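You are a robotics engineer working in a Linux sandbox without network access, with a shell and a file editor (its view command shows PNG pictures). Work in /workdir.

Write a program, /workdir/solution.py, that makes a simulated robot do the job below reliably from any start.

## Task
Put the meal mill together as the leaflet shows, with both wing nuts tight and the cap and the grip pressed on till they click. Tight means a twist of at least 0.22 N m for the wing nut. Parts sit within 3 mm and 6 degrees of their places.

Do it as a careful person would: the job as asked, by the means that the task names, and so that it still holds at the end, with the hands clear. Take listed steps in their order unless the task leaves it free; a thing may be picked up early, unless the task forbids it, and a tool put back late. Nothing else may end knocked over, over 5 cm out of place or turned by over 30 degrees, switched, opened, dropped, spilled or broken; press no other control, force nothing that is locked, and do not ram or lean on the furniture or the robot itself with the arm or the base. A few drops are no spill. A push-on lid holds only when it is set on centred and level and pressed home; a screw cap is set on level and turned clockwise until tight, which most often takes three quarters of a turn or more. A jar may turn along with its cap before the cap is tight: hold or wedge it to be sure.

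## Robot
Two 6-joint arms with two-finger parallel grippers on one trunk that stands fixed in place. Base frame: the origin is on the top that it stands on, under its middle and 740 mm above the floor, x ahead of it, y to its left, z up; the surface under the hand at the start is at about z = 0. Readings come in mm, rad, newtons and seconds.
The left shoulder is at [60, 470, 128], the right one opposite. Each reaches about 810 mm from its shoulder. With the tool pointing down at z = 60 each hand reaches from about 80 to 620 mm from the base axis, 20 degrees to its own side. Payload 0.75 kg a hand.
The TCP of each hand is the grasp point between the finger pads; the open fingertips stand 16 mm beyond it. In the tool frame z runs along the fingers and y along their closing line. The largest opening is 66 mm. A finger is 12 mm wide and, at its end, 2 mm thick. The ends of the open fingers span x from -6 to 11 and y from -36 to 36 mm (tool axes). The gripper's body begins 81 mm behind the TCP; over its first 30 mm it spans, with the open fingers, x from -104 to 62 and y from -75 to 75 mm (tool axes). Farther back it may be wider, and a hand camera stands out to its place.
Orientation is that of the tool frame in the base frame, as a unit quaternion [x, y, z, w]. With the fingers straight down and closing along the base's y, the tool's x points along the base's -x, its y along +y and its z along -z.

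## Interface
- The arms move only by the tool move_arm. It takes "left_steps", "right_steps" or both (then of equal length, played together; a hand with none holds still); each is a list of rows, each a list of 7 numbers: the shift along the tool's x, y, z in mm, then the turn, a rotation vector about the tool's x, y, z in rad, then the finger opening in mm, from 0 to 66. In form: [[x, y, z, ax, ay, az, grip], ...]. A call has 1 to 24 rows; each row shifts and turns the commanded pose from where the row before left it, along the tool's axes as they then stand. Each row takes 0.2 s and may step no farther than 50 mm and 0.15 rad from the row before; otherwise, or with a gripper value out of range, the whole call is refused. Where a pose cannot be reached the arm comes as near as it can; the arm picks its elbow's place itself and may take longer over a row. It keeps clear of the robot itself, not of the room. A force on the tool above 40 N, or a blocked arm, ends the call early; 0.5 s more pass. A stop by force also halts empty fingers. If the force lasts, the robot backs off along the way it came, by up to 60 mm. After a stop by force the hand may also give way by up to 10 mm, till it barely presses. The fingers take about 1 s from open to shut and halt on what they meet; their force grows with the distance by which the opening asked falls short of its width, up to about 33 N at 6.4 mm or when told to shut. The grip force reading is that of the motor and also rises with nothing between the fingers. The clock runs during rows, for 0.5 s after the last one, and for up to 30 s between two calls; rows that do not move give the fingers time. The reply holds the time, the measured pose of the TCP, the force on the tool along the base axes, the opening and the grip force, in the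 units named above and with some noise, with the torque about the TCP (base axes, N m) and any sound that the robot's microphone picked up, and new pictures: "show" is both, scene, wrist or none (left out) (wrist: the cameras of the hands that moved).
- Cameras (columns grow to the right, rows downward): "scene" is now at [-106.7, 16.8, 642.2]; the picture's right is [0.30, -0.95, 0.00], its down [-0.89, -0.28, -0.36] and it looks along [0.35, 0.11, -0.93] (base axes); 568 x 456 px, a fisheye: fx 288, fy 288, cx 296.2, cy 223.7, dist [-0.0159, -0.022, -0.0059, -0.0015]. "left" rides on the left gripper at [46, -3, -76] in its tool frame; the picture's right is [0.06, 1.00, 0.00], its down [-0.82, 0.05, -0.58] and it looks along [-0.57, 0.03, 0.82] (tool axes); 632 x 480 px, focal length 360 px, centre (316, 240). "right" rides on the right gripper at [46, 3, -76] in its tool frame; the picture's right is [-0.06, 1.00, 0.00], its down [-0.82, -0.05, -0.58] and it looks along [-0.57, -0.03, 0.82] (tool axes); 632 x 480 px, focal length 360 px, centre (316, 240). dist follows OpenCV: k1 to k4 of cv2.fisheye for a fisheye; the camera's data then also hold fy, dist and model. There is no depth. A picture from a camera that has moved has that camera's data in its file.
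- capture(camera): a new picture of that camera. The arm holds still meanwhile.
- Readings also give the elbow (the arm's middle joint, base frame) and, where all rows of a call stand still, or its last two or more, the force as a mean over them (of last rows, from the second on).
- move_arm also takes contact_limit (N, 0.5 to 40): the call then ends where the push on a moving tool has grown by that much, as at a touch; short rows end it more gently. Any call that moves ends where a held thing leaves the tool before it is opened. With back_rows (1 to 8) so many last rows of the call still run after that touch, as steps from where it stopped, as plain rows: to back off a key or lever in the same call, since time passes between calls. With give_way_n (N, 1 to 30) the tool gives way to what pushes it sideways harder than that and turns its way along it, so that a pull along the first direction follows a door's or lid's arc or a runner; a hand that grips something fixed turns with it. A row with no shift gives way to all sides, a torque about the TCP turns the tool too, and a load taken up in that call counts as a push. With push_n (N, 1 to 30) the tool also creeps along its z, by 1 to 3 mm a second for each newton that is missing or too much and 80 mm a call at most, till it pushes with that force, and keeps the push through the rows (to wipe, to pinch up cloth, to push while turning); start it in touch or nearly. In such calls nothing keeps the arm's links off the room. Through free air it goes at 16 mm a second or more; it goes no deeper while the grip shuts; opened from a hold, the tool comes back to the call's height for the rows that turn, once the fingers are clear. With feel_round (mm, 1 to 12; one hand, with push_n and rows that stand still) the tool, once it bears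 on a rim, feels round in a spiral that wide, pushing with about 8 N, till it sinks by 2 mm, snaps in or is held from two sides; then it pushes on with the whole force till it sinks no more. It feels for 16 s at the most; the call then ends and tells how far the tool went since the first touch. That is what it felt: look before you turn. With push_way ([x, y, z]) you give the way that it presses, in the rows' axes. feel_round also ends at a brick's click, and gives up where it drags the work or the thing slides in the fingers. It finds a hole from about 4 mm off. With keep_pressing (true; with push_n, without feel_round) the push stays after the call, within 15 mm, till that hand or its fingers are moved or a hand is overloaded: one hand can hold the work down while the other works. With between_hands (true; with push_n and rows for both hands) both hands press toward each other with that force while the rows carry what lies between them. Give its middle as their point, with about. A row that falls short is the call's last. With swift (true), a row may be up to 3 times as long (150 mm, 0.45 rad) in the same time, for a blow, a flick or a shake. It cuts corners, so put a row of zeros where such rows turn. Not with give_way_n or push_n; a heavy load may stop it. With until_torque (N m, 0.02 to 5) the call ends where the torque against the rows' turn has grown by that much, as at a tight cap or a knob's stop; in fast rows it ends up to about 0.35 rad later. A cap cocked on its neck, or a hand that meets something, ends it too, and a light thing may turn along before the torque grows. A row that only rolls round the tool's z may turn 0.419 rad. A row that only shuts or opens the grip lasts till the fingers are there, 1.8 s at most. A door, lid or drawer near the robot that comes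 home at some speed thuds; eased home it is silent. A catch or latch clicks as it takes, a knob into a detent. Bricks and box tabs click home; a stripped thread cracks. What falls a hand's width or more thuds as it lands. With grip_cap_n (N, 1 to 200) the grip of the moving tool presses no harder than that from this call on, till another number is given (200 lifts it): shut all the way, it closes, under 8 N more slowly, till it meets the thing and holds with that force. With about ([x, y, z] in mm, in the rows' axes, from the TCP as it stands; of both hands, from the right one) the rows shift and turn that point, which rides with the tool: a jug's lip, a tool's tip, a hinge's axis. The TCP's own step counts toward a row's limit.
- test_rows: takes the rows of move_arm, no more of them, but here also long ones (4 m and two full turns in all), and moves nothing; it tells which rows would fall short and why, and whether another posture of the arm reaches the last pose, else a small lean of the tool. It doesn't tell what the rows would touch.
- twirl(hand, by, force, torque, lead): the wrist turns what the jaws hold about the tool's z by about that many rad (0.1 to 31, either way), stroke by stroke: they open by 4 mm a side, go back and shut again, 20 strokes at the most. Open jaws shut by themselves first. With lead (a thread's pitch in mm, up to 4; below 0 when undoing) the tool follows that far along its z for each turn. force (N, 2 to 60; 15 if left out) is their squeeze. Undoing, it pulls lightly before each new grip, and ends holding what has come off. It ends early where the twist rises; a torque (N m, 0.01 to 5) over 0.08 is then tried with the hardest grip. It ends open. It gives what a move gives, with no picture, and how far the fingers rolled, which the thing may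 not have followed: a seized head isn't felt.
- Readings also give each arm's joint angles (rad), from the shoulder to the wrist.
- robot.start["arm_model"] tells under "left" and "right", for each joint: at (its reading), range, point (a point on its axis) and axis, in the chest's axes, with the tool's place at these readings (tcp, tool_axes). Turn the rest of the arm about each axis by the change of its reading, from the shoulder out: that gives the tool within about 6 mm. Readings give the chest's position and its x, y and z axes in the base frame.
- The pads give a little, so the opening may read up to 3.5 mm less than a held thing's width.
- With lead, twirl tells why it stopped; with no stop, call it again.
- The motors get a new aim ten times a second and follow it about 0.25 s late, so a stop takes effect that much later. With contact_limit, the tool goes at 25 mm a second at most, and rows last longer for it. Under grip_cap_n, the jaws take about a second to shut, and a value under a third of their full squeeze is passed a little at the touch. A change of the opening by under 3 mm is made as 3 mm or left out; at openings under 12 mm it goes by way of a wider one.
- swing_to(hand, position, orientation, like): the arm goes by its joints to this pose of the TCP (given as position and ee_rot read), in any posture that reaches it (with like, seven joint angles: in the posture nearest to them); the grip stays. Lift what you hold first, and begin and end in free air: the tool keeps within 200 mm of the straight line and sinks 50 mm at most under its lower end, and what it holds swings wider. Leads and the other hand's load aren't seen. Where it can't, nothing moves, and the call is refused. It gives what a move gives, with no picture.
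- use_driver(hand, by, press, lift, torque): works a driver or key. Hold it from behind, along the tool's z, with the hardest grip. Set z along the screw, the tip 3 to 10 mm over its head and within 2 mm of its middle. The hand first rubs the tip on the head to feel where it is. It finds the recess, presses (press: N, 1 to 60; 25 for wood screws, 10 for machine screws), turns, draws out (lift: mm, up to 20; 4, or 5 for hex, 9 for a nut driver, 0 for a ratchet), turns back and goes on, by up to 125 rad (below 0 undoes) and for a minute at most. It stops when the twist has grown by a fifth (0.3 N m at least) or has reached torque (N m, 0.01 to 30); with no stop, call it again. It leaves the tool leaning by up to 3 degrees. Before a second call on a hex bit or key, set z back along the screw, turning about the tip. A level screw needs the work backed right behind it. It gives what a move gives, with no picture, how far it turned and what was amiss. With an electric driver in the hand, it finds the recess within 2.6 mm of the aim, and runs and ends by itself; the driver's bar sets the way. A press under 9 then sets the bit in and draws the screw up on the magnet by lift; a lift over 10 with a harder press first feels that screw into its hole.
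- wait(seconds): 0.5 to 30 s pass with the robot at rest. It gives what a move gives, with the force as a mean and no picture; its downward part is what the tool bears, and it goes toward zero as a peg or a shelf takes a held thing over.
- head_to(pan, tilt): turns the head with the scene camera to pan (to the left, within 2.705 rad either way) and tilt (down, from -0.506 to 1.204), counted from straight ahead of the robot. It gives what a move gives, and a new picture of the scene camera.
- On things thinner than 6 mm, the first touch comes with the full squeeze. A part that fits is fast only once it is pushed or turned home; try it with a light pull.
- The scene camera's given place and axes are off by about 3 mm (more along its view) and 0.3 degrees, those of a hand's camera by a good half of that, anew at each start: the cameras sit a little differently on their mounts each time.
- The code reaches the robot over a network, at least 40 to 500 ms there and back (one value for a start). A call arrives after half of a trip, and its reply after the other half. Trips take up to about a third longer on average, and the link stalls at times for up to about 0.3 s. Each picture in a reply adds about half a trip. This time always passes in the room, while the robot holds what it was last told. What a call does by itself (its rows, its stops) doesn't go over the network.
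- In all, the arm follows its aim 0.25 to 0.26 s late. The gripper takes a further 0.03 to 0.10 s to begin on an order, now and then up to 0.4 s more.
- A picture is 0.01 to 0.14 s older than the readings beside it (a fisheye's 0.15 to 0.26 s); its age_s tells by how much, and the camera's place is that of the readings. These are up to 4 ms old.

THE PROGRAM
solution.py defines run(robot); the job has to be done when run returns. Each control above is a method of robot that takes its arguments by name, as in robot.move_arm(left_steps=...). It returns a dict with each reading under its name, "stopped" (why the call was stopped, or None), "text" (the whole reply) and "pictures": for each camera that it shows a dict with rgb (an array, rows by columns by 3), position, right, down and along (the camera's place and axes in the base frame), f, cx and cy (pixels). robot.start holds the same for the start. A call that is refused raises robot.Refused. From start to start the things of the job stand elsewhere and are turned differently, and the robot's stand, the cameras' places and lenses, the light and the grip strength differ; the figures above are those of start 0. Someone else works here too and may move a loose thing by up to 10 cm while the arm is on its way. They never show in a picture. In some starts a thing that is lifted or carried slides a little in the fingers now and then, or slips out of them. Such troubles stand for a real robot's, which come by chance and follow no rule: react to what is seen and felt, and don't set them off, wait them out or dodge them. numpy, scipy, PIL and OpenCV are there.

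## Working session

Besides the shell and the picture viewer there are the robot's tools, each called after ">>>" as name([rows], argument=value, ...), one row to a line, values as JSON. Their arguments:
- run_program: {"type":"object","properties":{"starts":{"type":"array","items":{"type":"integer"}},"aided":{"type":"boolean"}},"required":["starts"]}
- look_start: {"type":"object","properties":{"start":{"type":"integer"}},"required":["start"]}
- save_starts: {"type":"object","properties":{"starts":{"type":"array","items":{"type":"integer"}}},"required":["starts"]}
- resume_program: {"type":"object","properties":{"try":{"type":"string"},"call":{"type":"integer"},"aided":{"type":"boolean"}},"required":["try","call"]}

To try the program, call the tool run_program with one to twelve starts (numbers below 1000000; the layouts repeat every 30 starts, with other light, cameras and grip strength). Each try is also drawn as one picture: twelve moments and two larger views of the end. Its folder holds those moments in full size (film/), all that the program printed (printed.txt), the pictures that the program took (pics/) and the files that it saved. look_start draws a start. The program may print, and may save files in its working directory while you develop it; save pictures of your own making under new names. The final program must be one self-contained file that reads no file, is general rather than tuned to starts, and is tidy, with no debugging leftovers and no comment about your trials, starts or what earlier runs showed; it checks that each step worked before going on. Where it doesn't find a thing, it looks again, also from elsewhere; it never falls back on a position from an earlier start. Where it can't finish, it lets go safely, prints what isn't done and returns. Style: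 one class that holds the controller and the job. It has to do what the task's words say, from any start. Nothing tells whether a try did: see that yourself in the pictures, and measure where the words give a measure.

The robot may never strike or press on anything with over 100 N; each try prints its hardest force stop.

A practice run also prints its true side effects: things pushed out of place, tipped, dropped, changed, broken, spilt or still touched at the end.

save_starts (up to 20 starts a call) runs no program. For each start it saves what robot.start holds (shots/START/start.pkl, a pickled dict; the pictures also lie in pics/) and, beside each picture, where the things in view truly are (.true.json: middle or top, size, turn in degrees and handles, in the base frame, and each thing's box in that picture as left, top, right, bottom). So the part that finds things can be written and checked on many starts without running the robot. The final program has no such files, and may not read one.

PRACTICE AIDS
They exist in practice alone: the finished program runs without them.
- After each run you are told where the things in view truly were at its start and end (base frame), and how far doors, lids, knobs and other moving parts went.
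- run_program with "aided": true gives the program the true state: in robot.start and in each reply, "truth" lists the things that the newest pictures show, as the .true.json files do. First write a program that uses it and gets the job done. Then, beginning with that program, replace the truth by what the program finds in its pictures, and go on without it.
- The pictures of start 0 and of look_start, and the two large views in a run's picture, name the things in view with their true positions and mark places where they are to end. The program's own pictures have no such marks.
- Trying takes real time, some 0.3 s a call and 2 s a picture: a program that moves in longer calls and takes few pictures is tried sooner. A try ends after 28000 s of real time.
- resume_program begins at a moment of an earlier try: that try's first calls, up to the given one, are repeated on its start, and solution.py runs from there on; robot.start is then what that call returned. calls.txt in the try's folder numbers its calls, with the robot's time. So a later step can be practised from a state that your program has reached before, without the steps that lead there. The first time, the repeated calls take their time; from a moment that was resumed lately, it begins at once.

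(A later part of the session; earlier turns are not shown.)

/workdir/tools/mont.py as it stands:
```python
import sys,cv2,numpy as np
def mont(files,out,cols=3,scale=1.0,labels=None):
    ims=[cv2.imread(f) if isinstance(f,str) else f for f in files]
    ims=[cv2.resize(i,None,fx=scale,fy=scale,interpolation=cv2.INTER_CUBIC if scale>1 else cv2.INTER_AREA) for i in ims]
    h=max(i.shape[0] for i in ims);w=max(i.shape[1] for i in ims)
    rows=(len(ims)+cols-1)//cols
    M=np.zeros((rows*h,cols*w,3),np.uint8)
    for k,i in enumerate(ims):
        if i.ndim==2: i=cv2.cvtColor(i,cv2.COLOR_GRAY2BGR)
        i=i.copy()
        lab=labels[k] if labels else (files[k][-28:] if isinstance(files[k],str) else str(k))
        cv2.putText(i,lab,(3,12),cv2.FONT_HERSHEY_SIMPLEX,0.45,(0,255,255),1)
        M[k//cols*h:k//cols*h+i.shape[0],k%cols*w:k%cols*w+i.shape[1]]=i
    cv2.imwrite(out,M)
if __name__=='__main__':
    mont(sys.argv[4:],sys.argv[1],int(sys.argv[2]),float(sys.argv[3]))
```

```bash
cd /workdir && ls && wc -l src/*.py && cat cfg.json && cat solution.py && cat tools/dev.py
```

```text
__pycache__
build
cfg.json
ex
lib0.py
lib1.py
mill_d.pkl
mills.pkl
pics
ramp_out.pkl
runs
shots
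solution.py
src
start0
tools
view
vis1.py
   246 src/a_geo.py
    60 src/b_models.py
   123 src/b_parts.py
   398 src/c_see.py
   295 src/d_job.py
   390 src/e_look.py
   196 src/f_plan.py
   503 src/g_work.py
  2211 total
{"raw":"ex/collect.py"}
import sys,os
os.environ["OMP_NUM_THREADS"]=os.environ["OPENBLAS_NUM_THREADS"]="1"
sys.path[:0]=['/workdir','/workdir/tools']
from devjob import *
class Dev(Logged,Assembler): pass
def run(robot):
    cfg=json.load(open('/workdir/cfg.json'));first=0
    if cfg.get('raw'): return exec(open('/workdir/'+cfg['raw']).read(),{**globals(),'robot':robot})
    if cfg.get('restore'): a=Dev.__new__(Dev);a.robot=robot
    else: a=Dev(robot)
    a.setup()
    try:
        if cfg.get('restore'):
            a.restore(glob.glob('/workdir/runs/%s*'%cfg['restore'])[0]+'/ck_%s.pkl'%cfg.get('ck',cfg['first']));first=cfg['first']
        else:
            a.tag='prepare';a.prepare();a.check_truth();a.checkpoint('found');a.tag='room';a.make_room()
        if cfg.get('pre'): exec(open('/workdir/'+cfg['pre']).read(),{**globals(),'a':a})
        for i,st in list(enumerate(STAGES))[first:cfg.get('last',99)]:
            if i in cfg.get('skip',()): continue
            a.checkpoint(i);a.tag=st.name;a.say('STAGE',i,st.name)
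            if not a.fit_part(st):
                a.say('FAILED',i,st.name)
                if not (cfg.get('go_on') and sum(t.seated for t in a.things)>i+1): break
        else:
            a.checkpoint(cfg.get('last',99))
            if 'last' not in cfg:
                a.tag='square';a.say('STAGE square');a.square_crank();a.say('ALL DONE')
        if cfg.get('post'): exec(open('/workdir/'+cfg['post']).read(),{**globals(),'a':a})
        for h in SIDE: a.park(h)
    except Exception:
        import traceback;a.say('CRASH',traceback.format_exc()[-1200:])
    finally:
        a.checkpoint('end')
"""dev helpers: load the pieces in src/ as one namespace, draw overlays, fit dimensions"""
import sys,glob,pickle,os,time,json,linecache
sys.path[:0]=['/workdir','/workdir/tools']
SOURCE=''.join(open(_f).read() for _f in sorted(glob.glob('/workdir/src/[a-z]_*.py')))
linecache.cache['full.py']=(len(SOURCE),None,SOURCE.splitlines(True),'full.py')
exec(compile(SOURCE,'full.py','exec'))
from mont import mont
np.set_printoptions(precision=2,suppress=True,linewidth=200)
def cam_pose(p):
    T=shift(*p['position']);T[:3,:3]=Rotation.from_matrix(np.array([p['right'],p['down'],p['along']]).T).as_matrix();return T
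def read_pose(r,h):
    T=shift(*r[h+'_position']);T[:3,:3]=Rotation.from_quat(r[h+'_ee_rot']).as_matrix();return T
def raw_view(p,pose=None,screens=()):
    image=cv2.GaussianBlur(p['rgb'].astype(np.float32),(0,0),0.7)
    return Record(image=image,rgb=p['rgb'],focal=p['f'],centre=np.array([p['cx'],p['cy']])-0.5,dist=p.get('dist'),pose=cam_pose(p) if pose is None else pose,screens=list(screens),edges=edge_map(image),clear=np.ones(image.shape[:2],np.float32))
def draw(v,things,s=2,crop=None,gam=0.75,at=None,screens=(),dots=True):
    src=getattr(v,'rgb',None);src=v.image if src is None else src
    im=cv2.resize((255*(src[:,:,::-1]/255)**gam).astype(np.uint8),None,fx=s,fy=s,interpolation=cv2.INTER_CUBIC);allu=[]
    F=[(t,facing(t.kind.mesh,inv(v.pose)@t.pose)) for t in (*things,*screens)]
    for k,t in enumerate(things):
        u=outline(v,t.kind.mesh,t.pose,[*v.screens,*(f for a,f in F if a is not t)],spacing=7/s).pixels;allu.append(u)
        if dots:
            for x,y in (u+0.5)*s-0.5: cv2.circle(im,(int(x*16),int(y*16)),9,[(0,255,0),(255,0,255),(255,255,0)][k%3],-1,cv2.LINE_AA,4)
    if crop:
        cw,ch=(crop,crop) if np.isscalar(crop) else crop
        u=pixels_of(v,np.array([at])) if at is not None else allu[0] if allu and len(allu[0]) else np.array([[316,240]])
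        c=((u.min(0)+u.max(0))/2*s).astype(int);x0=int(np.clip(c[0]-cw//2,0,max(0,im.shape[1]-cw)));y0=int(np.clip(c[1]-ch//2,0,max(0,im.shape[0]-ch)));im=im[y0:y0+ch,x0:x0+cw]
    return np.ascontiguousarray(im if v.dist is not None else im[::-1,::-1])
def dimfit(make,d,views,poses,fixed=(),reaches=(4,3,2,2,1.5),prior=2.0,sig=(3,3,3,.02,.02,.02),verbose=True,poses0=None):
    "each view has its own world pose of the thing, with a prior sig in the thing's axes"
    d=dict(d);d0=dict(d);names=[k for k in d if k not in fixed];nd=len(names);P0=list(poses0 or poses);poses=list(poses);W=np.array(sig,float)**-2
    for reach in reaches:
        m=make(Record(**d));dV=[(make(Record(**{**d,k:d[k]+0.01})).corners-m.corners)/0.01 for k in names];obs=[]
        for v,T in zip(views,poses):
            o=outline(v,m,T,v.screens,2);obs.append((o,*find_edges(v,o,reach)) if len(o.points) else None)
        x=np.zeros(nd)
        for it in range(4):
            N=nd+6*len(views);H=np.zeros((N,N));g=np.zeros(N)
            H[:nd,:nd]+=np.eye(nd)/prior**2;g[:nd]+=(x+[d[k]-d0[k] for k in names])/prior**2;rs=[]
            for i,(v,ob) in enumerate(zip(views,obs)):
                T=poses[i];k=np.arange(nd+6*i,nd+6*i+6);H[k,k]+=W;g[k]+=W*step_of(inv(P0[i])@T)
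                if ob is None: continue
                o,goal,w=ob;E=m.edges[o.edge];dp=[a[E[:,0]]*(1-o.share[:,None])+a[E[:,1]]*o.share[:,None] for a in dV]
                p=o.points+sum(a*b for a,b in zip(dp,x))
                f=lambda T,p:((pixels_of(v,placed(T,p))-goal)*o.normals).sum(1)
                r=f(T,p)
                J=np.stack([(f(T,p+0.01*a)-r)/0.01 for a in dp]+[(f(T@nudge(e),p)-r)/e.sum() for e in np.diag([.01]*3+[1e-4]*3)],1)
                c=max(0.5,reach*0.25);ww=w/(1+(r/c)**2)**2/c**2/4
                ix=np.r_[:nd,k];H[np.ix_(ix,ix)]+=J.T@(J*ww[:,None]);g[ix]+=J.T@(ww*r);rs.append((w*(abs(r)<0.9)).mean())
            s=-np.linalg.solve(H,g);x+=s[:nd]
            poses=[T@nudge(s[nd+6*i:nd+6*i+6]) for i,T in enumerate(poses)]
        for k,a in zip(names,x): d[k]+=a
    sd=np.sqrt(np.diag(inv(H)))[:nd]
    if verbose: print(' '.join('%s=%.2f(%.2f)'%(k,d[k],s) for k,s in zip(names,sd)));print('fit',np.round(rs,2))
    return d,poses
```

```bash
cd /workdir && cat src/a_geo.py src/b_parts.py
```

```text
"""Puts the meal mill together with two arms, by sight and by touch.

Lengths are in mm and angles in rad. A pose is a 4x4 frame in the robot's base frame.
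The parts are known as meshes, which are fitted to the edges in the pictures. The arms
are calibrated on the mill's body, so all planning is done in true poses.
"""
from itertools import product
from types import SimpleNamespace as Record

import cv2
import numpy as np
from numpy import pi, radians
from numpy.linalg import inv, norm
from scipy.ndimage import percentile_filter
from scipy.optimize import least_squares
from scipy.sparse.csgraph import dijkstra
from scipy.spatial import ConvexHull, cKDTree
from scipy.spatial.transform import Rotation

# ---------------------------------------------------------------------------- frames


def spin(axis, angle):
    """The frame, or stack of frames, turned about axis 0, 1 or 2."""
    angle = np.asarray(angle, float)
    out = np.tile(np.eye(4), angle.shape + (1, 1))
    a, b = (axis + 1) % 3, (axis + 2) % 3
    out[..., a, a] = out[..., b, b] = np.cos(angle)
    out[..., b, a], out[..., a, b] = np.sin(angle), -np.sin(angle)
    return out


def rx(angle):
    return spin(0, angle)


def ry(angle):
    return spin(1, angle)


def rz(angle):
    return spin(2, angle)


def shift(x=0.0, y=0.0, z=0.0):
    """The frame, or stack of frames, shifted by x, y and z."""
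    offset = np.stack(np.broadcast_arrays(x, y, z), -1)
    out = np.tile(np.eye(4), offset.shape[:-1] + (1, 1))
    out[..., :3, 3] = offset
    return out


def nudge(step):
    """The frame for a shift and a rotation vector."""
    out = shift(*step[:3])
    out[:3, :3] = Rotation.from_rotvec(step[3:]).as_matrix()
    return out


def step_of(pose):
    """The shift and the rotation vector of a frame or of a stack of frames."""
    turn = Rotation.from_matrix(pose[..., :3, :3]).as_rotvec()
    return np.concatenate([pose[..., :3, 3], turn], -1)


def placed(pose, points):
    return np.asarray(points, float) @ pose[:3, :3].T + pose[:3, 3]


def unit(vectors):
    return vectors / (norm(vectors, axis=-1, keepdims=True) + 1e-12)


def box_corners(points):
    return np.array(list(product(*zip(points.min(0), points.max(0)))))


def between(first, last, count):
    """Poses in even steps along the straight way; the last is included, the first is not."""
    step = step_of(inv(first) @ last)
    return np.array([first @ nudge(step * (i + 1) / count) for i in range(count)])


def pointing(yaw, pitch):
    """The tool's axes with the fingers down, leant towards the heading yaw by pitch."""
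    return rz(yaw) @ ry(pi - np.asarray(pitch))


# ------------------------------------------------------------------------------ arms

SIDE = {'left': -1.0, 'right': 1.0}
OTHER = {'left': 'right', 'right': 'left'}
SHOULDER = {hand: np.array([60.0, -470.0 * side, 128.0]) for hand, side in SIDE.items()}
UPPER_ARM, ELBOW_BEND, FOREARM, HAND_LENGTH = 305.88, 0.19595, 300.0, 199.75
JOINT_LOW = np.array([-2.9, -1.7, 0.46, -2.95, 0.3, -2.95])
JOINT_HIGH = np.array([2.9, 1.17, 3.0, 2.95, 2.14, 2.95])
JOINT_FRICTION = np.array([4.0, 9.0, 7.0, 3.0, 3.0, 5.0]) * 1e-3
JOINT_LEVER = np.array([450.0, 450.0, 350.0, 200.0, 200.0, 130.0])
FULL_OPENING = 66.0


def links(hand, joints):
    """The frames of the elbow, the wrist and the tool."""
    side, q = SIDE[hand], np.moveaxis(np.asarray(joints, float), -1, 0)
    elbow = shift(*SHOULDER[hand]) @ rz(side * q[0]) @ ry(q[1] + ELBOW_BEND) @ shift(z=UPPER_ARM)
    wrist = elbow @ ry(q[2] - ELBOW_BEND - pi / 2) @ shift(x=FOREARM)
    tool = wrist @ rx(side * q[3]) @ ry(q[4]) @ rx(side * q[5]) @ ry(pi / 2) @ shift(z=HAND_LENGTH)
    return elbow, wrist, tool


def forward(hand, joints):
    return links(hand, joints)[2]


def backward(hand, pose):
    """The joints for a tool pose or a stack of them; NaN where it is too far."""
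    side = SIDE[hand]
    x, y, z = np.moveaxis(pose[..., :3, 3] - pose[..., :3, 2] * HAND_LENGTH - SHOULDER[hand], -1, 0)
    heading, span = np.arctan2(y, x), np.sqrt(x * x + y * y + z * z)
    with np.errstate(invalid='ignore'):
        inner = np.arccos((UPPER_ARM**2 + span**2 - FOREARM**2) / (2 * UPPER_ARM * span))
        elbow = np.arccos((UPPER_ARM**2 + FOREARM**2 - span**2) / (2 * UPPER_ARM * FOREARM))
    lift, bend = np.arctan2(np.hypot(x, y), z) - inner - ELBOW_BEND, pi - elbow + ELBOW_BEND
    m = ry(pi / 2 - lift - bend) @ rz(-heading) @ pose @ ry(-pi / 2)
    return np.stack([side * heading, lift, bend, side * np.arctan2(m[..., 1, 0], -m[..., 2, 0]),
                     np.arccos(np.clip(m[..., 0, 0], -1, 1)),
                     side * np.arctan2(m[..., 0, 1], m[..., 0, 2])], -1)


def joint_room(joints):
    """How far the joints are from their nearest limit; negative where there is no solution."""
    return np.nan_to_num(np.minimum(joints - JOINT_LOW, JOINT_HIGH - joints).min(-1), nan=-1.0)


def reading_pose(reply, hand):
    pose = shift(*reply[hand + '_position'])
    pose[:3, :3] = Rotation.from_quat(reply[hand + '_ee_rot']).as_matrix()
    return pose


# ---------------------------------------------------------------------------- meshes
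# A loft is a stack of closed rings of points, an array of rings by points by 3.


def circle(radius, z, count=24):
    angle = np.arange(count) * 2 * pi / count
    radius *= 1 + (pi / count) ** 2 / 3
    return np.c_[radius * np.cos(angle), radius * np.sin(angle), np.full(count, float(z))]


def square(width, z, count=24):
    ring = circle(1.0, z, count)
    ring[:, :2] *= width / 2 / abs(ring[:, :2]).max(1, keepdims=True)
    return ring


def lathe(*profile, count=24):
    """A turned shape, from (radius, z) pairs or ready rings, going out, up and in again."""
    return np.array([circle(*ring, count) if len(ring) == 2 else ring for ring in profile])


def capped(*rings):
    ends = [np.broadcast_to(ring.mean(0), ring.shape) for ring in (rings[0], rings[-1])]
    return np.array([ends[0], *rings, ends[1]])


def rectangle(x0, x1, y0, y1, z):
    return np.array([(x0, y0, z), (x1, y0, z), (x1, y1, z), (x0, y1, z)], float)


def prism(corners, z0, z1):
    return capped(*(np.c_[corners, np.full(len(corners), float(z))] for z in (z0, z1)))


def box(x0, x1, y0, y1, z0, z1):
    return capped(rectangle(x0, x1, y0, y1, z0), rectangle(x0, x1, y0, y1, z1))


def octagon(x0, x1, y0, y1, z, cut):
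    return np.array([(x0 + cut, y0, z), (x1 - cut, y0, z), (x1, y0 + cut, z), (x1, y1 - cut, z),
                     (x1 - cut, y1, z), (x0 + cut, y1, z), (x0, y1 - cut, z), (x0, y0 + cut, z)], float)


def soft_box(x0, x1, y0, y1, z0, z1, cut):
    """A box with rounded edges."""
    return capped(*(octagon(x0 + inset, x1 - inset, y0 + inset, y1 - inset, z, cut - 0.6 * inset)
                    for inset, z in ((cut, z0), (0, z0 + cut), (0, z1 - cut), (cut, z1))))


def mouth(ring, x=0.0, y=0.0):
    """The rim of a hole in an upward face."""
    top = ring + (x, y, 0.01)
    return np.array([top - (0, 0, 0.2), top, np.broadcast_to(top.mean(0), top.shape)])


def both_ways(*lofts):
    return [placed(rz(angle), loft) for loft in lofts for angle in (0, pi)]


def solid(*lofts):
    """The mesh of some lofts: corners, triangles, and edges with their two faces' normals."""
    corners, triangles, edges, normals, start = [], [], [], [], 0
    for loft in lofts:
        index = start + np.arange(loft[..., 0].size).reshape(loft.shape[:2])
        beside, next_point = np.roll(index, -1, 1), np.roll(loft, -1, 1)
        faces = unit(np.cross(next_point[1:] - loft[:-1], loft[1:] - next_point[:-1]))
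        triangles += [np.dstack([index[:-1], beside[:-1], beside[1:]]),
                      np.dstack([index[:-1], beside[1:], index[1:]])]
        edges += [np.dstack([index[:-1], index[1:]]), np.dstack([index[1:-1], beside[1:-1]])]
        normals += [np.stack([np.roll(faces, 1, 1), faces], 2), np.stack([faces[:-1], faces[1:]], 2)]
        if np.allclose(loft[0], loft[-1]):
            edges.append(np.c_[index[0], beside[0]])
            normals.append(np.stack([faces[-1], faces[0]], 1))
        corners.append(loft.reshape(-1, 3))
        start += index.size
    corners = np.concatenate(corners)
    triangles = np.concatenate([t.reshape(-1, 3) for t in triangles])
    edges = np.concatenate([e.reshape(-1, 2) for e in edges])
    normals = np.concatenate([n.reshape(-1, 2, 3) for n in normals])
    a, b, c = corners[triangles.T]
    flatness = (normals[:, 0] * normals[:, 1]).sum(1)
    keep = ((norm(corners[edges[:, 0]] - corners[edges[:, 1]], axis=1) > 1e-6)
            & (flatness < 0.99999) & (norm(normals, axis=2).min(1) > 0.5))
    return Record(corners=corners, triangles=triangles[norm(np.cross(b - a, c - a), axis=1) > 1e-6],
                  edges=edges[keep], normals=normals[keep], sharp=flatness[keep] < 0.65)


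def joined(things):
    """Some things as one, with the pose of the first."""
    parts = [(inv(things[0].pose) @ thing.pose, thing.kind.mesh) for thing in things]
    starts = np.cumsum([0] + [len(mesh.corners) for _, mesh in parts])
    columns = zip(*((placed(pose, mesh.corners), mesh.triangles + start, mesh.edges + start,
                     mesh.normals @ pose[:3, :3].T, mesh.sharp) for (pose, mesh), start in zip(parts, starts)))
    mesh = Record(**dict(zip(('corners', 'triangles', 'edges', 'normals', 'sharp'), map(np.concatenate, columns))))
    return Record(kind=Record(mesh=mesh, paint=None, colour=None), pose=things[0].pose)


def cloud_of(mesh, spacing=4.0):
    """Points spread evenly over a mesh."""
    points = []
    for triangle in mesh.corners[mesh.triangles]:
        count = int(norm(triangle - triangle[[1, 2, 0]], axis=1).max() / spacing) + 1
        u, v = np.array(np.triu_indices(count + 1)) / count
        points.append(np.c_[u, v - u, 1 - v] @ triangle)
    points = np.concatenate(points)
    return points[np.unique(np.round(points / spacing), axis=0, return_index=True)[1]]


# ------------------------------------------------------------------------- the parts
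# Each has its origin in the middle of its bottom. Ears, lugs and wings lie along y.

ROUND = 24
PITCHES = (0, -12, 12, -24, 24, -33, 33, -40, 40, -44, 46, 50, 54)
STEEP_PITCHES = (*PITCHES, -50, -60, 62, -72, 72, -84, 84)


def pinches(width, spots, depth, pitches=PITCHES, headings=(0,), cost=0.0, axes=np.eye(4)):
    """Grips that close on a spot of a part, depth behind the fingertips. The first spot is best."""
    return [Record(width=width, cost=cost + 0.3 * rank + abs(pitch) / 100,
                   pose=shift(*spot) @ axes @ pointing(radians(heading), radians(pitch)) @ shift(-3, 0, depth - 16))
            for rank, spot in enumerate(spots) for heading in headings for pitch in pitches]


def round_pinches(width, z, depth=5, headings=(0,)):
    """Grips across a turned part; those off its axis are for when it lies on its side."""
    return [*pinches(width, [(0, 0, z)], depth, STEEP_PITCHES, headings),
            *(grip for x in (-2.5, 2.5) for grip in pinches(width, [(x, 0, z)], depth, (-43, -40, 47, 50), headings))]


def kind_of(colour, lofts, order=ROUND, tilts=(0,), grips=(), painted=None):
    """A kind of thing. It looks the same at order turns, and can rest at these tilts about y."""
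    mesh = solid(*lofts)
    middle = (mesh.corners.min(0) + mesh.corners.max(0)) / 2
    rests = [ry(radians(tilt)) @ shift(*-middle) for tilt in tilts]
    radius = norm(mesh.corners - middle, axis=1).max()
    cloud = cloud_of(mesh, 3.0 if len(grips) or len(lofts) > 9 and radius < 200 else 6.0 if radius < 90 else 12.0)
    for grip in grips:
        seen = placed(inv(grip.pose), cloud)
        grip.run_up = max(55.0, 40 - seen[(abs(seen[:, :2]) < (35, grip.width / 2 + 25)).all(1), 2].min())
    return Record(colour=colour, mesh=mesh, paint=solid(*lofts[:painted]), cloud=cloud, middle=middle,
                  radius=radius, order=order,
                  rests=[shift(z=-placed(rest, mesh.corners)[:, 2].min()) @ rest for rest in rests],
                  grips=[g for g in grips if gap(placed(inv(g.pose), cloud), BODY_PLANES) > 8])


def tray_ring(inset, z):
    return octagon(inset - 28.6, 28.6 - inset, inset - 27, 59.4 - inset, z, 2.2)


POST = 74.0
CRANK_ARM = 110.0
LEG = np.array([(-49.6, 33.6), (-41.6, 30.6), (49.6, 30.6), (49.6, 49.6), (-49.6, 49.6)])
WING = placed(rz(pi / 2) @ rx(pi / 2),
              prism([(7.5, 2), (12, 3), (19, 12), (19, 20), (12.3, 21), (7.5, 13)], -2, 2))
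PANELS = list(product(range(6, 200, 88), range(-204, 200, 102)))
WALL_PINCHES = [Record(width=2.0, cost=0.1 + abs(pitch) / 100 + abs(abs(side) - 30) / 200,
                       pose=rz(radians(side)) @ shift(48.5, 0, 47) @ ry(radians(24))
                       @ pointing(way * pi / 2, radians(pitch)) @ shift(-3, 0, -8))
                for side in (-45, -30, -15, 0, 15, 30, 45) for way in (-1, 1) for pitch in (-20, 0, 20, 35)]

KINDS = {
    'mill': kind_of('red', [
        box(-73.8, 58.8, -83.6, 83.6, 0.4, 8), box(-49.6, 49.6, -49.6, 49.6, 46.8, 73.4),
        box(40, 49.6, -31, 31, 8, 46.8), prism(LEG, 8, 46.8)[:-1], prism(LEG[::-1] * (1, -1), 8, 46.8)[:-1],
        lathe((37, 73.4), (37, 95.2), (29.1, 95.2), (29.1, 80.1), (23.6, 80.1), (23.6, 74.2), (4.6, 74.2),
              (4.6, 74.1), count=32),
        *(lathe((5, 8), (5, 8.6), (0, 9.5), count=12) + (x, y, 0) for x in (-57.9, 43.7) for y in (-69.6, 69.6)),
        *both_ways(soft_box(-12.4, 12.4, 46, 86.1, 49.2, 72.4, 1.6), mouth(rectangle(28.8, 36.7, -6, 6, 95.2)),
                   lathe((3.85, 73), (3.85, 206.1), (2.9, 207.9), (0, 207.9), count=16) + (0, POST, 0))], 1),
    'pan': kind_of('steel', [
        soft_box(-5.5, 5.5, -59.2, -26.5, 8.3, 31.4, 1.4),
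        capped(tray_ring(0, 0), tray_ring(0, 33.6), tray_ring(0.4, 33.6), tray_ring(0.4, 1.2))], 1,
        grips=[*pinches(12, [(0, -43, 22), (0, -48, 22)], 10, (0, -8, 8, -15, 15, -20, 20, -25, 25, -35, 35, 45), (90, 270)),
               *pinches(58, [(0, 10, 24), (0, -12, 24), (0, 35, 24)], 8, PITCHES, (90, 270), 0.5),
               *pinches(1.2, [(0, 59, 27)], 8, PITCHES, (0, 180), 1.0)]),
    'shaft': kind_of('steel', [
        lathe((0, 0), (2.8, 0), (4, 2), (4, 22), (8, 22), (8, 27.5), square(10, 27.5), square(10, 91),
              (5, 96.6), (5, 166), square(7.1, 166), square(7.1, 178.2), (2.9, 184), (2.9, 193.2), (1.5, 196),
              (0, 196))], 4, (91.2,),
        pinches(10, [(0, 0, 135), (0, 0, 110)], 12, STEEP_PITCHES, (0, 22, 45, 68))),
    'cone burr': kind_of('dark', [
        lathe(square(10.3, 0), (20.7, 0), (17.75, 17), (12.35, 34), square(10.3, 34), square(10.3, 0))], 4, (0, 104, 180),
        pinches(34, [(0, 0, 24), (0, 0, 16)], 8, STEEP_PITCHES, range(0, 90, 15))),
    'worm': kind_of('gold', [
        lathe(square(10.4, 0), (11.1, 0), (11.1, 32), square(10.4, 32), square(10.4, 0))], 4, (0, 90),
        pinches(23, [(0, 0, 19)], 8, STEEP_PITCHES, range(0, 90, 15))),
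    'ring burr': kind_of('dark', [
        lathe((23.3, 0), (28.75, 0), (28.75, 28), (23.3, 28), (23.3, 0), count=32),
        *both_ways(box(-4.5, 4.5, 28.4, 35.6, 8, 17.7))], 2, (0,),
        pinches(58, [(0, 0, 20), (0, 0, 16)], 8, STEEP_PITCHES, range(45, 136, 9))),
    'hopper': kind_of('steel', [
        lathe((31, 0), (32.6, 0), (32.6, 14.5), (57.8, 66), (55.5, 66), (29.9, 13.4), (23.3, 13), (23.3, 10), (31, 10),
              (31, 0), count=32),
        *both_ways(box(-12.8, 12.8, 56.5, 87.6, 60.2, 66), mouth(circle(5.05, 66), 0, POST))], 2,
        grips=WALL_PINCHES, painted=1),
    'spacer': kind_of('dark', [lathe((4.8, 0), (8.8, 0), (8.8, 20), (5.0, 20), (4.8, 0))], ROUND, (0, 90),
                      round_pinches(18, 12, 6)),
    'bridge': kind_of('red', [
        box(-14, 14, -90, 90, 0, 10), mouth(circle(8.1, 10)), *both_ways(mouth(circle(4.8, 10), 0, POST))], 2,
        grips=[*pinches(28, [(0, 0, 5), (0, 20, 5), (0, -20, 5)], 4, PITCHES[:9], (90,)),
               *pinches(28, [(0, 0, 8), (0, 35, 8), (0, -35, 8)], 3, PITCHES[:9], (90,), 0.6)]),
    'bush': kind_of('gold', [
        lathe((5.1, 0), (7.8, 0), (7.8, 10), (12, 10), (12, 22), (5.1, 22), (5.1, 0))], ROUND, (0, 90, 180),
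        [*round_pinches(24, 16.5, 4), *pinches(24, [(0, 0, 14)], 4, (-140, -130, 130, 140))]),
    'wing nut': kind_of('gold', [lathe((4.3, 0), (8, 0), (8, 11), (4.3, 11), (4.3, 0)), *both_ways(WING)], 2,
                        (0, 90), [*round_pinches(38, 16),
                                  *pinches(11, [(-4, 0, 5.5)], 4, PITCHES[:9], (90, 270), 1.0, ry(-pi / 2))]),
    'setting ring': kind_of('gold', [lathe((5.1, 0), (16.2, 0), (16.2, 13.5), (5.1, 13.5), (5.1, 0))], ROUND, (0, 90),
                            round_pinches(32, 9)),
    'crank': kind_of('dark', [
        lathe((0, 0), (11.9, 0), (11.9, 13.7), square(7.1, 13.7), square(7.1, 0)),
        box(10, CRANK_ARM - 9, -7, 7, 5.1, 12.4),
        lathe((0, 0), (10.8, 0), (10.8, 13.7), (0, 13.7)) + (CRANK_ARM, 0, 0),
        lathe((3.9, 13.7), (3.9, 42), (2.5, 44.8), (0, 44.8), count=16) + (CRANK_ARM, 0, 0)], 1,
        grips=pinches(14, [(30, 0, 9), (45, 0, 9), (65, 0, 9)], 5, PITCHES[:9], (0, 180)), painted=3),
    'grip': kind_of('wood', [
        lathe((0, 1), (4.2, 1), (4.2, 0), (13, 0), (13.1, 34), (15.5, 46), (13, 55.8), (6.5, 59.7), (0, 59.7))],
        ROUND, (0, 87), [*pinches(26, [(0, 0, 26)], 8, STEEP_PITCHES), *pinches(31, [(0, 0, 45)], 10)]),
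    'cap': kind_of('dark', [lathe((0, 1), (3.2, 1), (3.2, 0), (9.7, 0), (9.7, 15.7), (5.8, 19.8), (0, 19.8))], ROUND,
                   (0, 90, 180), [*round_pinches(20, 10, 6), *pinches(20, [(0, 0, 9)], 5, (-140, -130, 130, 140))]),
    'block': kind_of('brown', [box(-35, 35, -55, 55, 0, 26)], 2),
    'board': kind_of('brown', [box(-50, 50, -50, 50, 0, 12),
                               *(box(x - 3, x + 3, y - 3, y + 3, 12, 20) for x in (-26, 26) for y in (-26, 26))], 4),
    'rest': kind_of('brown', [box(-6, 6, -39, 39, 0, 12), *both_ways(box(-28, 28, 39, 51, 0, 12))], 2),
    'tin': kind_of('gold', [lathe((66, 0), (66, 150)), lathe((66, 150), (66, 176), (0, 176))], painted=1),
    'leaflet': kind_of('red', [placed(shift(-75) @ ry(-pi / 3), loft) for loft in (
        *(mouth(rectangle(x + 12, x + 36, y + 34, y + 68, 0.1)) for x, y in PANELS), box(0, 303, -209, 209, -3, 0),
        *(mouth(rectangle(x, x + 88, y, y + 102, 0)) for x, y in PANELS))], 1, painted=len(PANELS)),
}
```

```bash
cd /workdir && cat src/d_job.py
```

```text
# --------------------------------------------------------------------------- the job

DOWN = np.array([0.0, 0.0, -1.0])
ROOM_LOW, ROOM_HIGH = np.array([-900.0, -900.0, -9.0]), np.array([395.0, 740.0, 2000.0])
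WORK_AREA = np.array(list(product(range(-320, 321, 40), range(-500, 501, 40), [10])), float)
SHELVES = {'mill': (74, 84, 8.0), 'block': (35, 55, 26.0), 'board': (50, 50, 12.0), 'rest': (28, 51, 12.0)}
SLACK = 1.0
TIGHT = 0.45
TURNING = ('shaft', 'cone burr', 'worm', 'setting ring', 'crank', 'cap', 'grip')


def stage(name, base, seat, gates, entry=None, way=DOWN, drop=2.0, order=None, nose=(0, 0, 0), click=0.0, slew=0.0):
    """One part's place in the frame of its base, and the way in.

    Gates are the distances before the seat at which it has to find a close fit, and entry
    is where it is still clear of everything. It may be let go drop mm before the seat.
    A part that clicks home has to be pressed for its last click mm. Where it sticks, it is
    turned to and fro by slew.
    """
    return Record(name=name, base=base, seat=seat, gates=gates, entry=entry or gates[0] + 22, way=np.array(way),
                  drop=drop, order=order or KINDS[name].order, nose=nose, click=click, slew=slew)


STAGES = [
    stage('pan', 'mill', shift(-19.5, 0, 8.5) @ rz(-pi / 2), (88,), 100, (1.0, 0, 0), nose=(0, 45, 34)),
    stage('shaft', 'mill', shift(z=52), (22,), 57, nose=(0, 0, 38)),
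    stage('cone burr', 'shaft', shift(z=28), (168, 138, 68), drop=20, slew=0.2),
    stage('worm', 'shaft', shift(z=62), (134, 104, 34), drop=12, slew=0.2),
    stage('ring burr', 'mill', shift(z=80) @ rz(pi / 2), (15,), 195, drop=6, slew=0.06),
    stage('hopper', 'mill', shift(z=98.4), (50, 10), 176, nose=(0, 0, 66), slew=0.02),
    stage('spacer', 'mill', shift(0, POST, 164), (44,)),
    stage('spacer', 'mill', shift(0, -POST, 164), (44,)),
    stage('bridge', 'mill', shift(z=184), (64, 24), slew=0.02),
    stage('bush', 'shaft', shift(z=132), (64, 34, 10)),
    stage('wing nut', 'mill', shift(0, POST, 202.5), (5.5,), 30, drop=0.5, order=ROUND),
    stage('wing nut', 'mill', shift(0, -POST, 202.5), (5.5,), 30, drop=0.5, order=ROUND),
    stage('setting ring', 'shaft', shift(z=154), (42, 12)),
    stage('crank', 'shaft', shift(z=168), (28, 15), slew=0.14),
    stage('cap', 'shaft', shift(z=182), (14,), drop=0, click=5),
    stage('grip', 'crank', shift(CRANK_ARM, 0, 14), (31,), drop=0, click=5),
]


class Assembler:
    """Controls both arms and does the job."""

    def __init__(self, robot):
        self.robot = robot
        self.random = np.random.default_rng(0)
        self.things = []
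        self.sightings = []
        self.misses = []
        self.failures = []
        self.clicks = 0
        self.table_colour = {}
        self.mill = None
        self.floor = 215.0
        self.arms = {}
        for hand in SIDE:
            read = reading_pose(robot.start, hand)
            lens = inv(read) @ camera_pose(robot.start['pictures'][hand])
            self.arms[hand] = Record(
                given_lens=lens, lens=lens, base=np.eye(4), offsets=np.zeros(6), mount=np.eye(4), trim=np.eye(4),
                aim=read, joints=backward(hand, read), goal=None, stance=None, way=np.zeros(6), lag=np.zeros(6), order=FULL_OPENING,
                opening=robot.start[hand + '_opening'], load=None, held=None, width=0.0, view=None, later=[],
                rest=backward(hand, shift(250, -450 * SIDE[hand], 330) @ pointing(0.3 * SIDE[hand], 0)))

    # ------------------------------------------------------------------------ moving

    def pose_at(self, hand, joints=None):
        """The true pose of the tool at these joint readings, or at the present ones."""
        arm = self.arms[hand]
        joints = arm.joints if joints is None else joints
        return arm.base @ forward(hand, joints + arm.offsets) @ arm.mount @ arm.trim

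    def joints_for(self, hand, pose):
        arm = self.arms[hand]
        return backward(hand, inv(arm.base) @ pose @ inv(arm.mount @ arm.trim)) - arm.offsets

    def note(self, reply):
        """Takes in the readings of a reply."""
        self.reply = reply
        self.clicks += 'click' in reply['text']
        for hand, arm in self.arms.items():
            joints = backward(hand, reading_pose(reply, hand))
            arm.joints = np.where(np.isnan(joints), arm.joints, joints)
            arm.opening = reply[hand + '_opening']
            if arm.load is not None:
                arm.load.pose = self.pose_at(hand) @ arm.held

    def send(self, hand, aims, **options):
        """Commands a row for each aim. Returns whether all of them were carried out."""
        arm, rows = self.arms[hand], []
        for aim in aims:
            step = step_of(inv(arm.aim) @ aim)
            count = int(max(norm(step[:3]) / 49, norm(step[3:]) / 0.148)) + 1
            for pose in between(arm.aim, aim, count):
                rows.append([*map(float, step_of(inv(arm.aim) @ pose)), float(arm.order)])
                arm.aim = pose
        for first in range(0, len(rows), 24):
            reply = self.robot.move_arm(**{hand + '_steps': rows[first:first + 24]}, **options)
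            self.note(reply)
            short = reply['stopped'] or 'as far as the arm can' in reply['text']
            if short:
                arm.aim = reading_pose(reply, hand)
            if arm.load is not None and ('left the tool' in reply['text'] or arm.opening < arm.width / 2 - 2):
                name, arm.load = arm.load.name, None
                raise InterruptedError(f'the {name} has slipped out of the {hand} hand')
            if short:
                return False
        return True

    def follow(self, hand, path, touching=False, onward=False, **options):
        """Leads the joints along a path, allowing for their sag and for their friction.

        An onward path begins where the last one was to end, so a push is kept up.
        """
        arm, aims = self.arms[hand], []
        last, run = arm.goal if onward else arm.joints, np.zeros(6)
        for joints in path:
            change, last = joints - last, joints
            arm.way = np.clip(arm.way + change / 0.002, -1, 1)
            run = np.where(run * change < 0, 0, run) + change
            aims.append(joints + arm.lag + JOINT_FRICTION * arm.way)
        done = self.send(hand, forward(hand, aims), **options)
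        arm.goal = last if done else arm.joints
        if done and not touching:
            arm.lag = np.clip(arm.lag + 0.8 * (abs(run) > 0.005) * (last - arm.joints), -0.06, 0.06)
        return done

    def straight(self, hand, pose, pace=10.0, **options):
        """Moves the tool along a straight line, by about pace mm a row."""
        start = self.pose_at(hand, self.arms[hand].goal if options.get('onward') else None)
        step = step_of(inv(start) @ pose)
        count = int(max(norm(step[:3]), 200 * norm(step[3:])) / pace) + 1
        path = self.joints_for(hand, between(start, pose, count))
        path = path[np.cumsum(joint_room(path) < -0.12) == 0]
        return len(path) > 0 and self.follow(hand, path, **options) and len(path) == count

    def error_from(self, hand, pose, way=DOWN):
        """How far the tool is from a pose; an error along way counts half."""
        error = step_of(inv(pose) @ self.pose_at(hand))
        offset = pose[:3, :3] @ error[:3]
        return max(norm(np.cross(offset, way)), abs(offset @ way) / 2, norm(error[3:]) * 45)

    def settle(self, hand, pose, way=DOWN, back=7.0, tolerance=0.6, tries=5):
        """Brings the tool exactly to a pose, with all joints arriving as if it went on along way."""
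        goal = self.joints_for(hand, pose)
        before = self.joints_for(hand, shift(*(-back * way)) @ pose)
        if min(joint_room(goal), joint_room(before)) < -0.12:
            return np.inf
        before -= 0.007 * np.where(goal > before, 1, -1)
        for _ in range(tries):
            lead = int(norm((before - self.arms[hand].joints) * JOINT_LEVER) / 15) + 2
            self.follow(hand, [*np.linspace(self.arms[hand].joints, before, lead)[1:], before,
                               *np.linspace(before, goal, 6)[1:]])
            if self.error_from(hand, pose, way) < tolerance:
                break
        return self.error_from(hand, pose, way)

    def open_to(self, hand, opening, **options):
        arm = self.arms[hand]
        arm.order = float(np.clip(opening, 0, FULL_OPENING))
        self.send(hand, [arm.aim] * 2, **options)

    def fixtures(self, without=()):
        """Points on all that stands still."""
        clouds = [placed(t.pose, t.kind.cloud) for t in self.things if not any(t is w for w in without)]
        return np.concatenate([*clouds, FEET_CLOUD]).astype(np.float32)

    def arm_rods(self, hand, joints):
        elbow, wrist, _ = (frame[:3, 3] for frame in links(hand, joints + self.arms[hand].offsets))
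        return rod(elbow, wrist, 36), rod(SHOULDER[hand], elbow, 45)

    def arm_cloud(self, hand, joints):
        rods = [loft.reshape(-1, 3) for loft in self.arm_rods(hand, joints)]
        return np.concatenate([placed(self.pose_at(hand, joints), HAND_CLOUD), *rods]).astype(np.float32)

    def arm_mesh(self, hand):
        arm, tool = self.arms[hand], self.pose_at(hand)
        return solid(*(placed(tool, loft) for loft in (*fingers(arm.opening, 1.5), *HAND_BODY)),
                     *(loft[[0, -1]] for loft in self.arm_rods(hand, arm.joints)))

    def obstacles(self, hand):
        """Points on all that this hand could hit."""
        other = OTHER[hand]
        return np.r_[self.fixtures([self.arms[hand].load]), self.arm_cloud(other, self.arms[other].joints)]

    def clearance(self, hand, joints, points, opening=None, floor=0.0, enough=40.0):
        """The least gap between the arm, at these joints, and the points, the table or the walls."""
        arm = self.arms[hand]
        opening = arm.order if opening is None else opening
        elbow, wrist, tool = links(hand, joints + arm.offsets)
        elbow, wrist, tool = elbow[:3, 3], wrist[:3, 3], arm.base @ tool @ arm.mount
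        corners = HAND_CORNERS + np.outer(HAND_CORNERS[:, 2] > -60, (0, opening / 2, 0)) * np.sign(HAND_CORNERS)
        corners = placed(tool, corners)
        if arm.load is not None:
            load = box_corners(arm.load.kind.mesh.corners)
            corners = np.r_[corners, placed(tool @ arm.held, load)]
        reach = np.r_[corners, [wrist, elbow]] - self.mill.pose[:3, 3]
        gaps = [enough, corners[:, 2].min() - max(floor, self.floor), (ROOM_HIGH - reach).min()]
        near = within(points, corners.min(0) - enough, corners.max(0) + enough)
        if arm.load is not None:
            inside = placed(inv(tool @ arm.held), near)
            gaps.append(np.maximum(load.min(0) - inside, inside - load.max(0)).max(1).min(initial=enough))
        near = ((near - tool[:3, 3]) @ tool[:3, :3]).astype(np.float32)
        gaps.append(gap(within(near, (-107 - enough, -999, -999), (68 + enough, 999, enough - 64)), BODY_PLANES) - 2)
        near[:, 1] = abs(near[:, 1]) - opening / 2
        gaps.append(gap(within(near, np.array([-27, 0, -75]) - enough, np.array([27, 24, 16]) + enough), FINGER_PLANES))
        for start, end, radius in ((wrist, elbow, 40), (elbow, 0.6 * elbow + 0.4 * SHOULDER[hand], 44)):
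            near = within(points, np.minimum(start, end) - radius - enough, np.maximum(start, end) + radius + enough)
            near = near - start
            share = np.clip(near @ (end - start) / norm(end - start) ** 2, 0, 1)
            gaps.append(norm(near - share[:, None] * (end - start), axis=1).min(initial=99) - radius)
        return min(gaps)

    def allowed(self, hand, joints):
        """Whether the robot lets the hand come this near to the foot of its own arm."""
        pose = forward(hand, joints)
        if norm((placed(pose, HAND_CLOUD) - SHOULDER[hand])[:, :2], axis=1).min() > 135:
            return True
        row = [*map(float, step_of(inv(self.arms[hand].aim) @ pose)), 40.0]
        return 'body' not in self.robot.test_rows(**{hand + '_steps': [row]})['text']

    def route(self, hand, goal, margin):
        """Joint positions by which the arm gets to goal without touching anything, or None."""
        arm, points = self.arms[hand], self.obstacles(hand)
        ends = np.array([arm.joints, goal])
        end_gaps = np.array([self.clearance(hand, q, points, enough=margin + 3) for q in ends])
        end_spots = forward(hand, ends)[:, :3, 3]

        def free(joints):
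            away = norm(end_spots - forward(hand, joints)[:3, 3], axis=1)
            need = min(margin, (end_gaps - 3 + 0.12 * away).min())
            return self.clearance(hand, joints, points, enough=margin) >= need

        nodes = [arm.rest]
        for end in ends:
            pose = self.pose_at(hand, end)
            nodes += [self.joints_for(hand, shift(z=rise) @ pose @ shift(z=-back))
                      for rise, back in ((25, 0), (60, 0), (130, 0), (0, 40), (40, 70))]
            nodes += [end - (0, lift, bend, 0, 0, 0)
                      for lift, bend in ((0.15, 0), (0.35, 0), (0.7, 0), (0.6, -0.4), (0.2, 0.5))]
        for extra in (0, 25, 60, 120):
            mixes = self.random.uniform(size=(extra, 6))
            nodes += list(ends[0] * mixes + ends[1] * (1 - mixes) - (0, 0.4, 0, 0, 0, 0)
                          + self.random.normal(size=(extra, 6)) * 0.35)
            nodes = [q for q in nodes if joint_room(q) > 0 and free(q)]
            graph = np.array([*ends, *nodes])
            lengths = norm((graph[:, None] - graph) * JOINT_LEVER, axis=2) + 30
            tested = set()
            while True:
                total, before = dijkstra(lengths, indices=1, return_predecessors=True)
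                if np.isinf(total[0]):
                    break
                chain = [0]
                while chain[-1] != 1:
                    chain.append(before[chain[-1]])
                for a, b in zip(chain, chain[1:]):
                    if (a, b) not in tested:
                        tested.add((a, b))
                        steps = np.linspace(graph[a], graph[b], int(lengths[a, b] / 20) + 2)[1:-1]
                        if not all(free(q) for q in self.random.permutation(steps)):
                            lengths[a, b] = lengths[b, a] = 0
                            break
                else:
                    return graph[chain]
        return None

    def travel(self, hand, goal, margin=25.0):
        """Takes the arm through free air to the joint position goal."""
        route = self.route(hand, goal, margin) if joint_room(goal) > -0.12 else None
        if route is None:
            return False
        path = []
        for first, last in zip(route, route[1:]):
            count = int(norm((last - first) * JOINT_LEVER) / 32) + 3
            path += [first + (last - first) * (1 - np.cos(pi * (i + 1) / count)) / 2 for i in range(count)]
        self.arms[hand].trim = np.eye(4)
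        return self.follow(hand, path)

    def take_over(self):
        """Makes each arm's commanded pose a known one: the pose at which it stands."""
        start = self.robot.start
        for hand in SIDE:
            self.note(self.robot.swing_to(hand=hand, position=list(start[hand + '_position']),
                                          orientation=list(start[hand + '_ee_rot']),
                                          like=list(start[hand + '_joint angles'])))

    def park(self, hand):
        arm = self.arms[hand]
        if abs(arm.joints - arm.rest).max() > 0.1:
            self.travel(hand, arm.rest)
```

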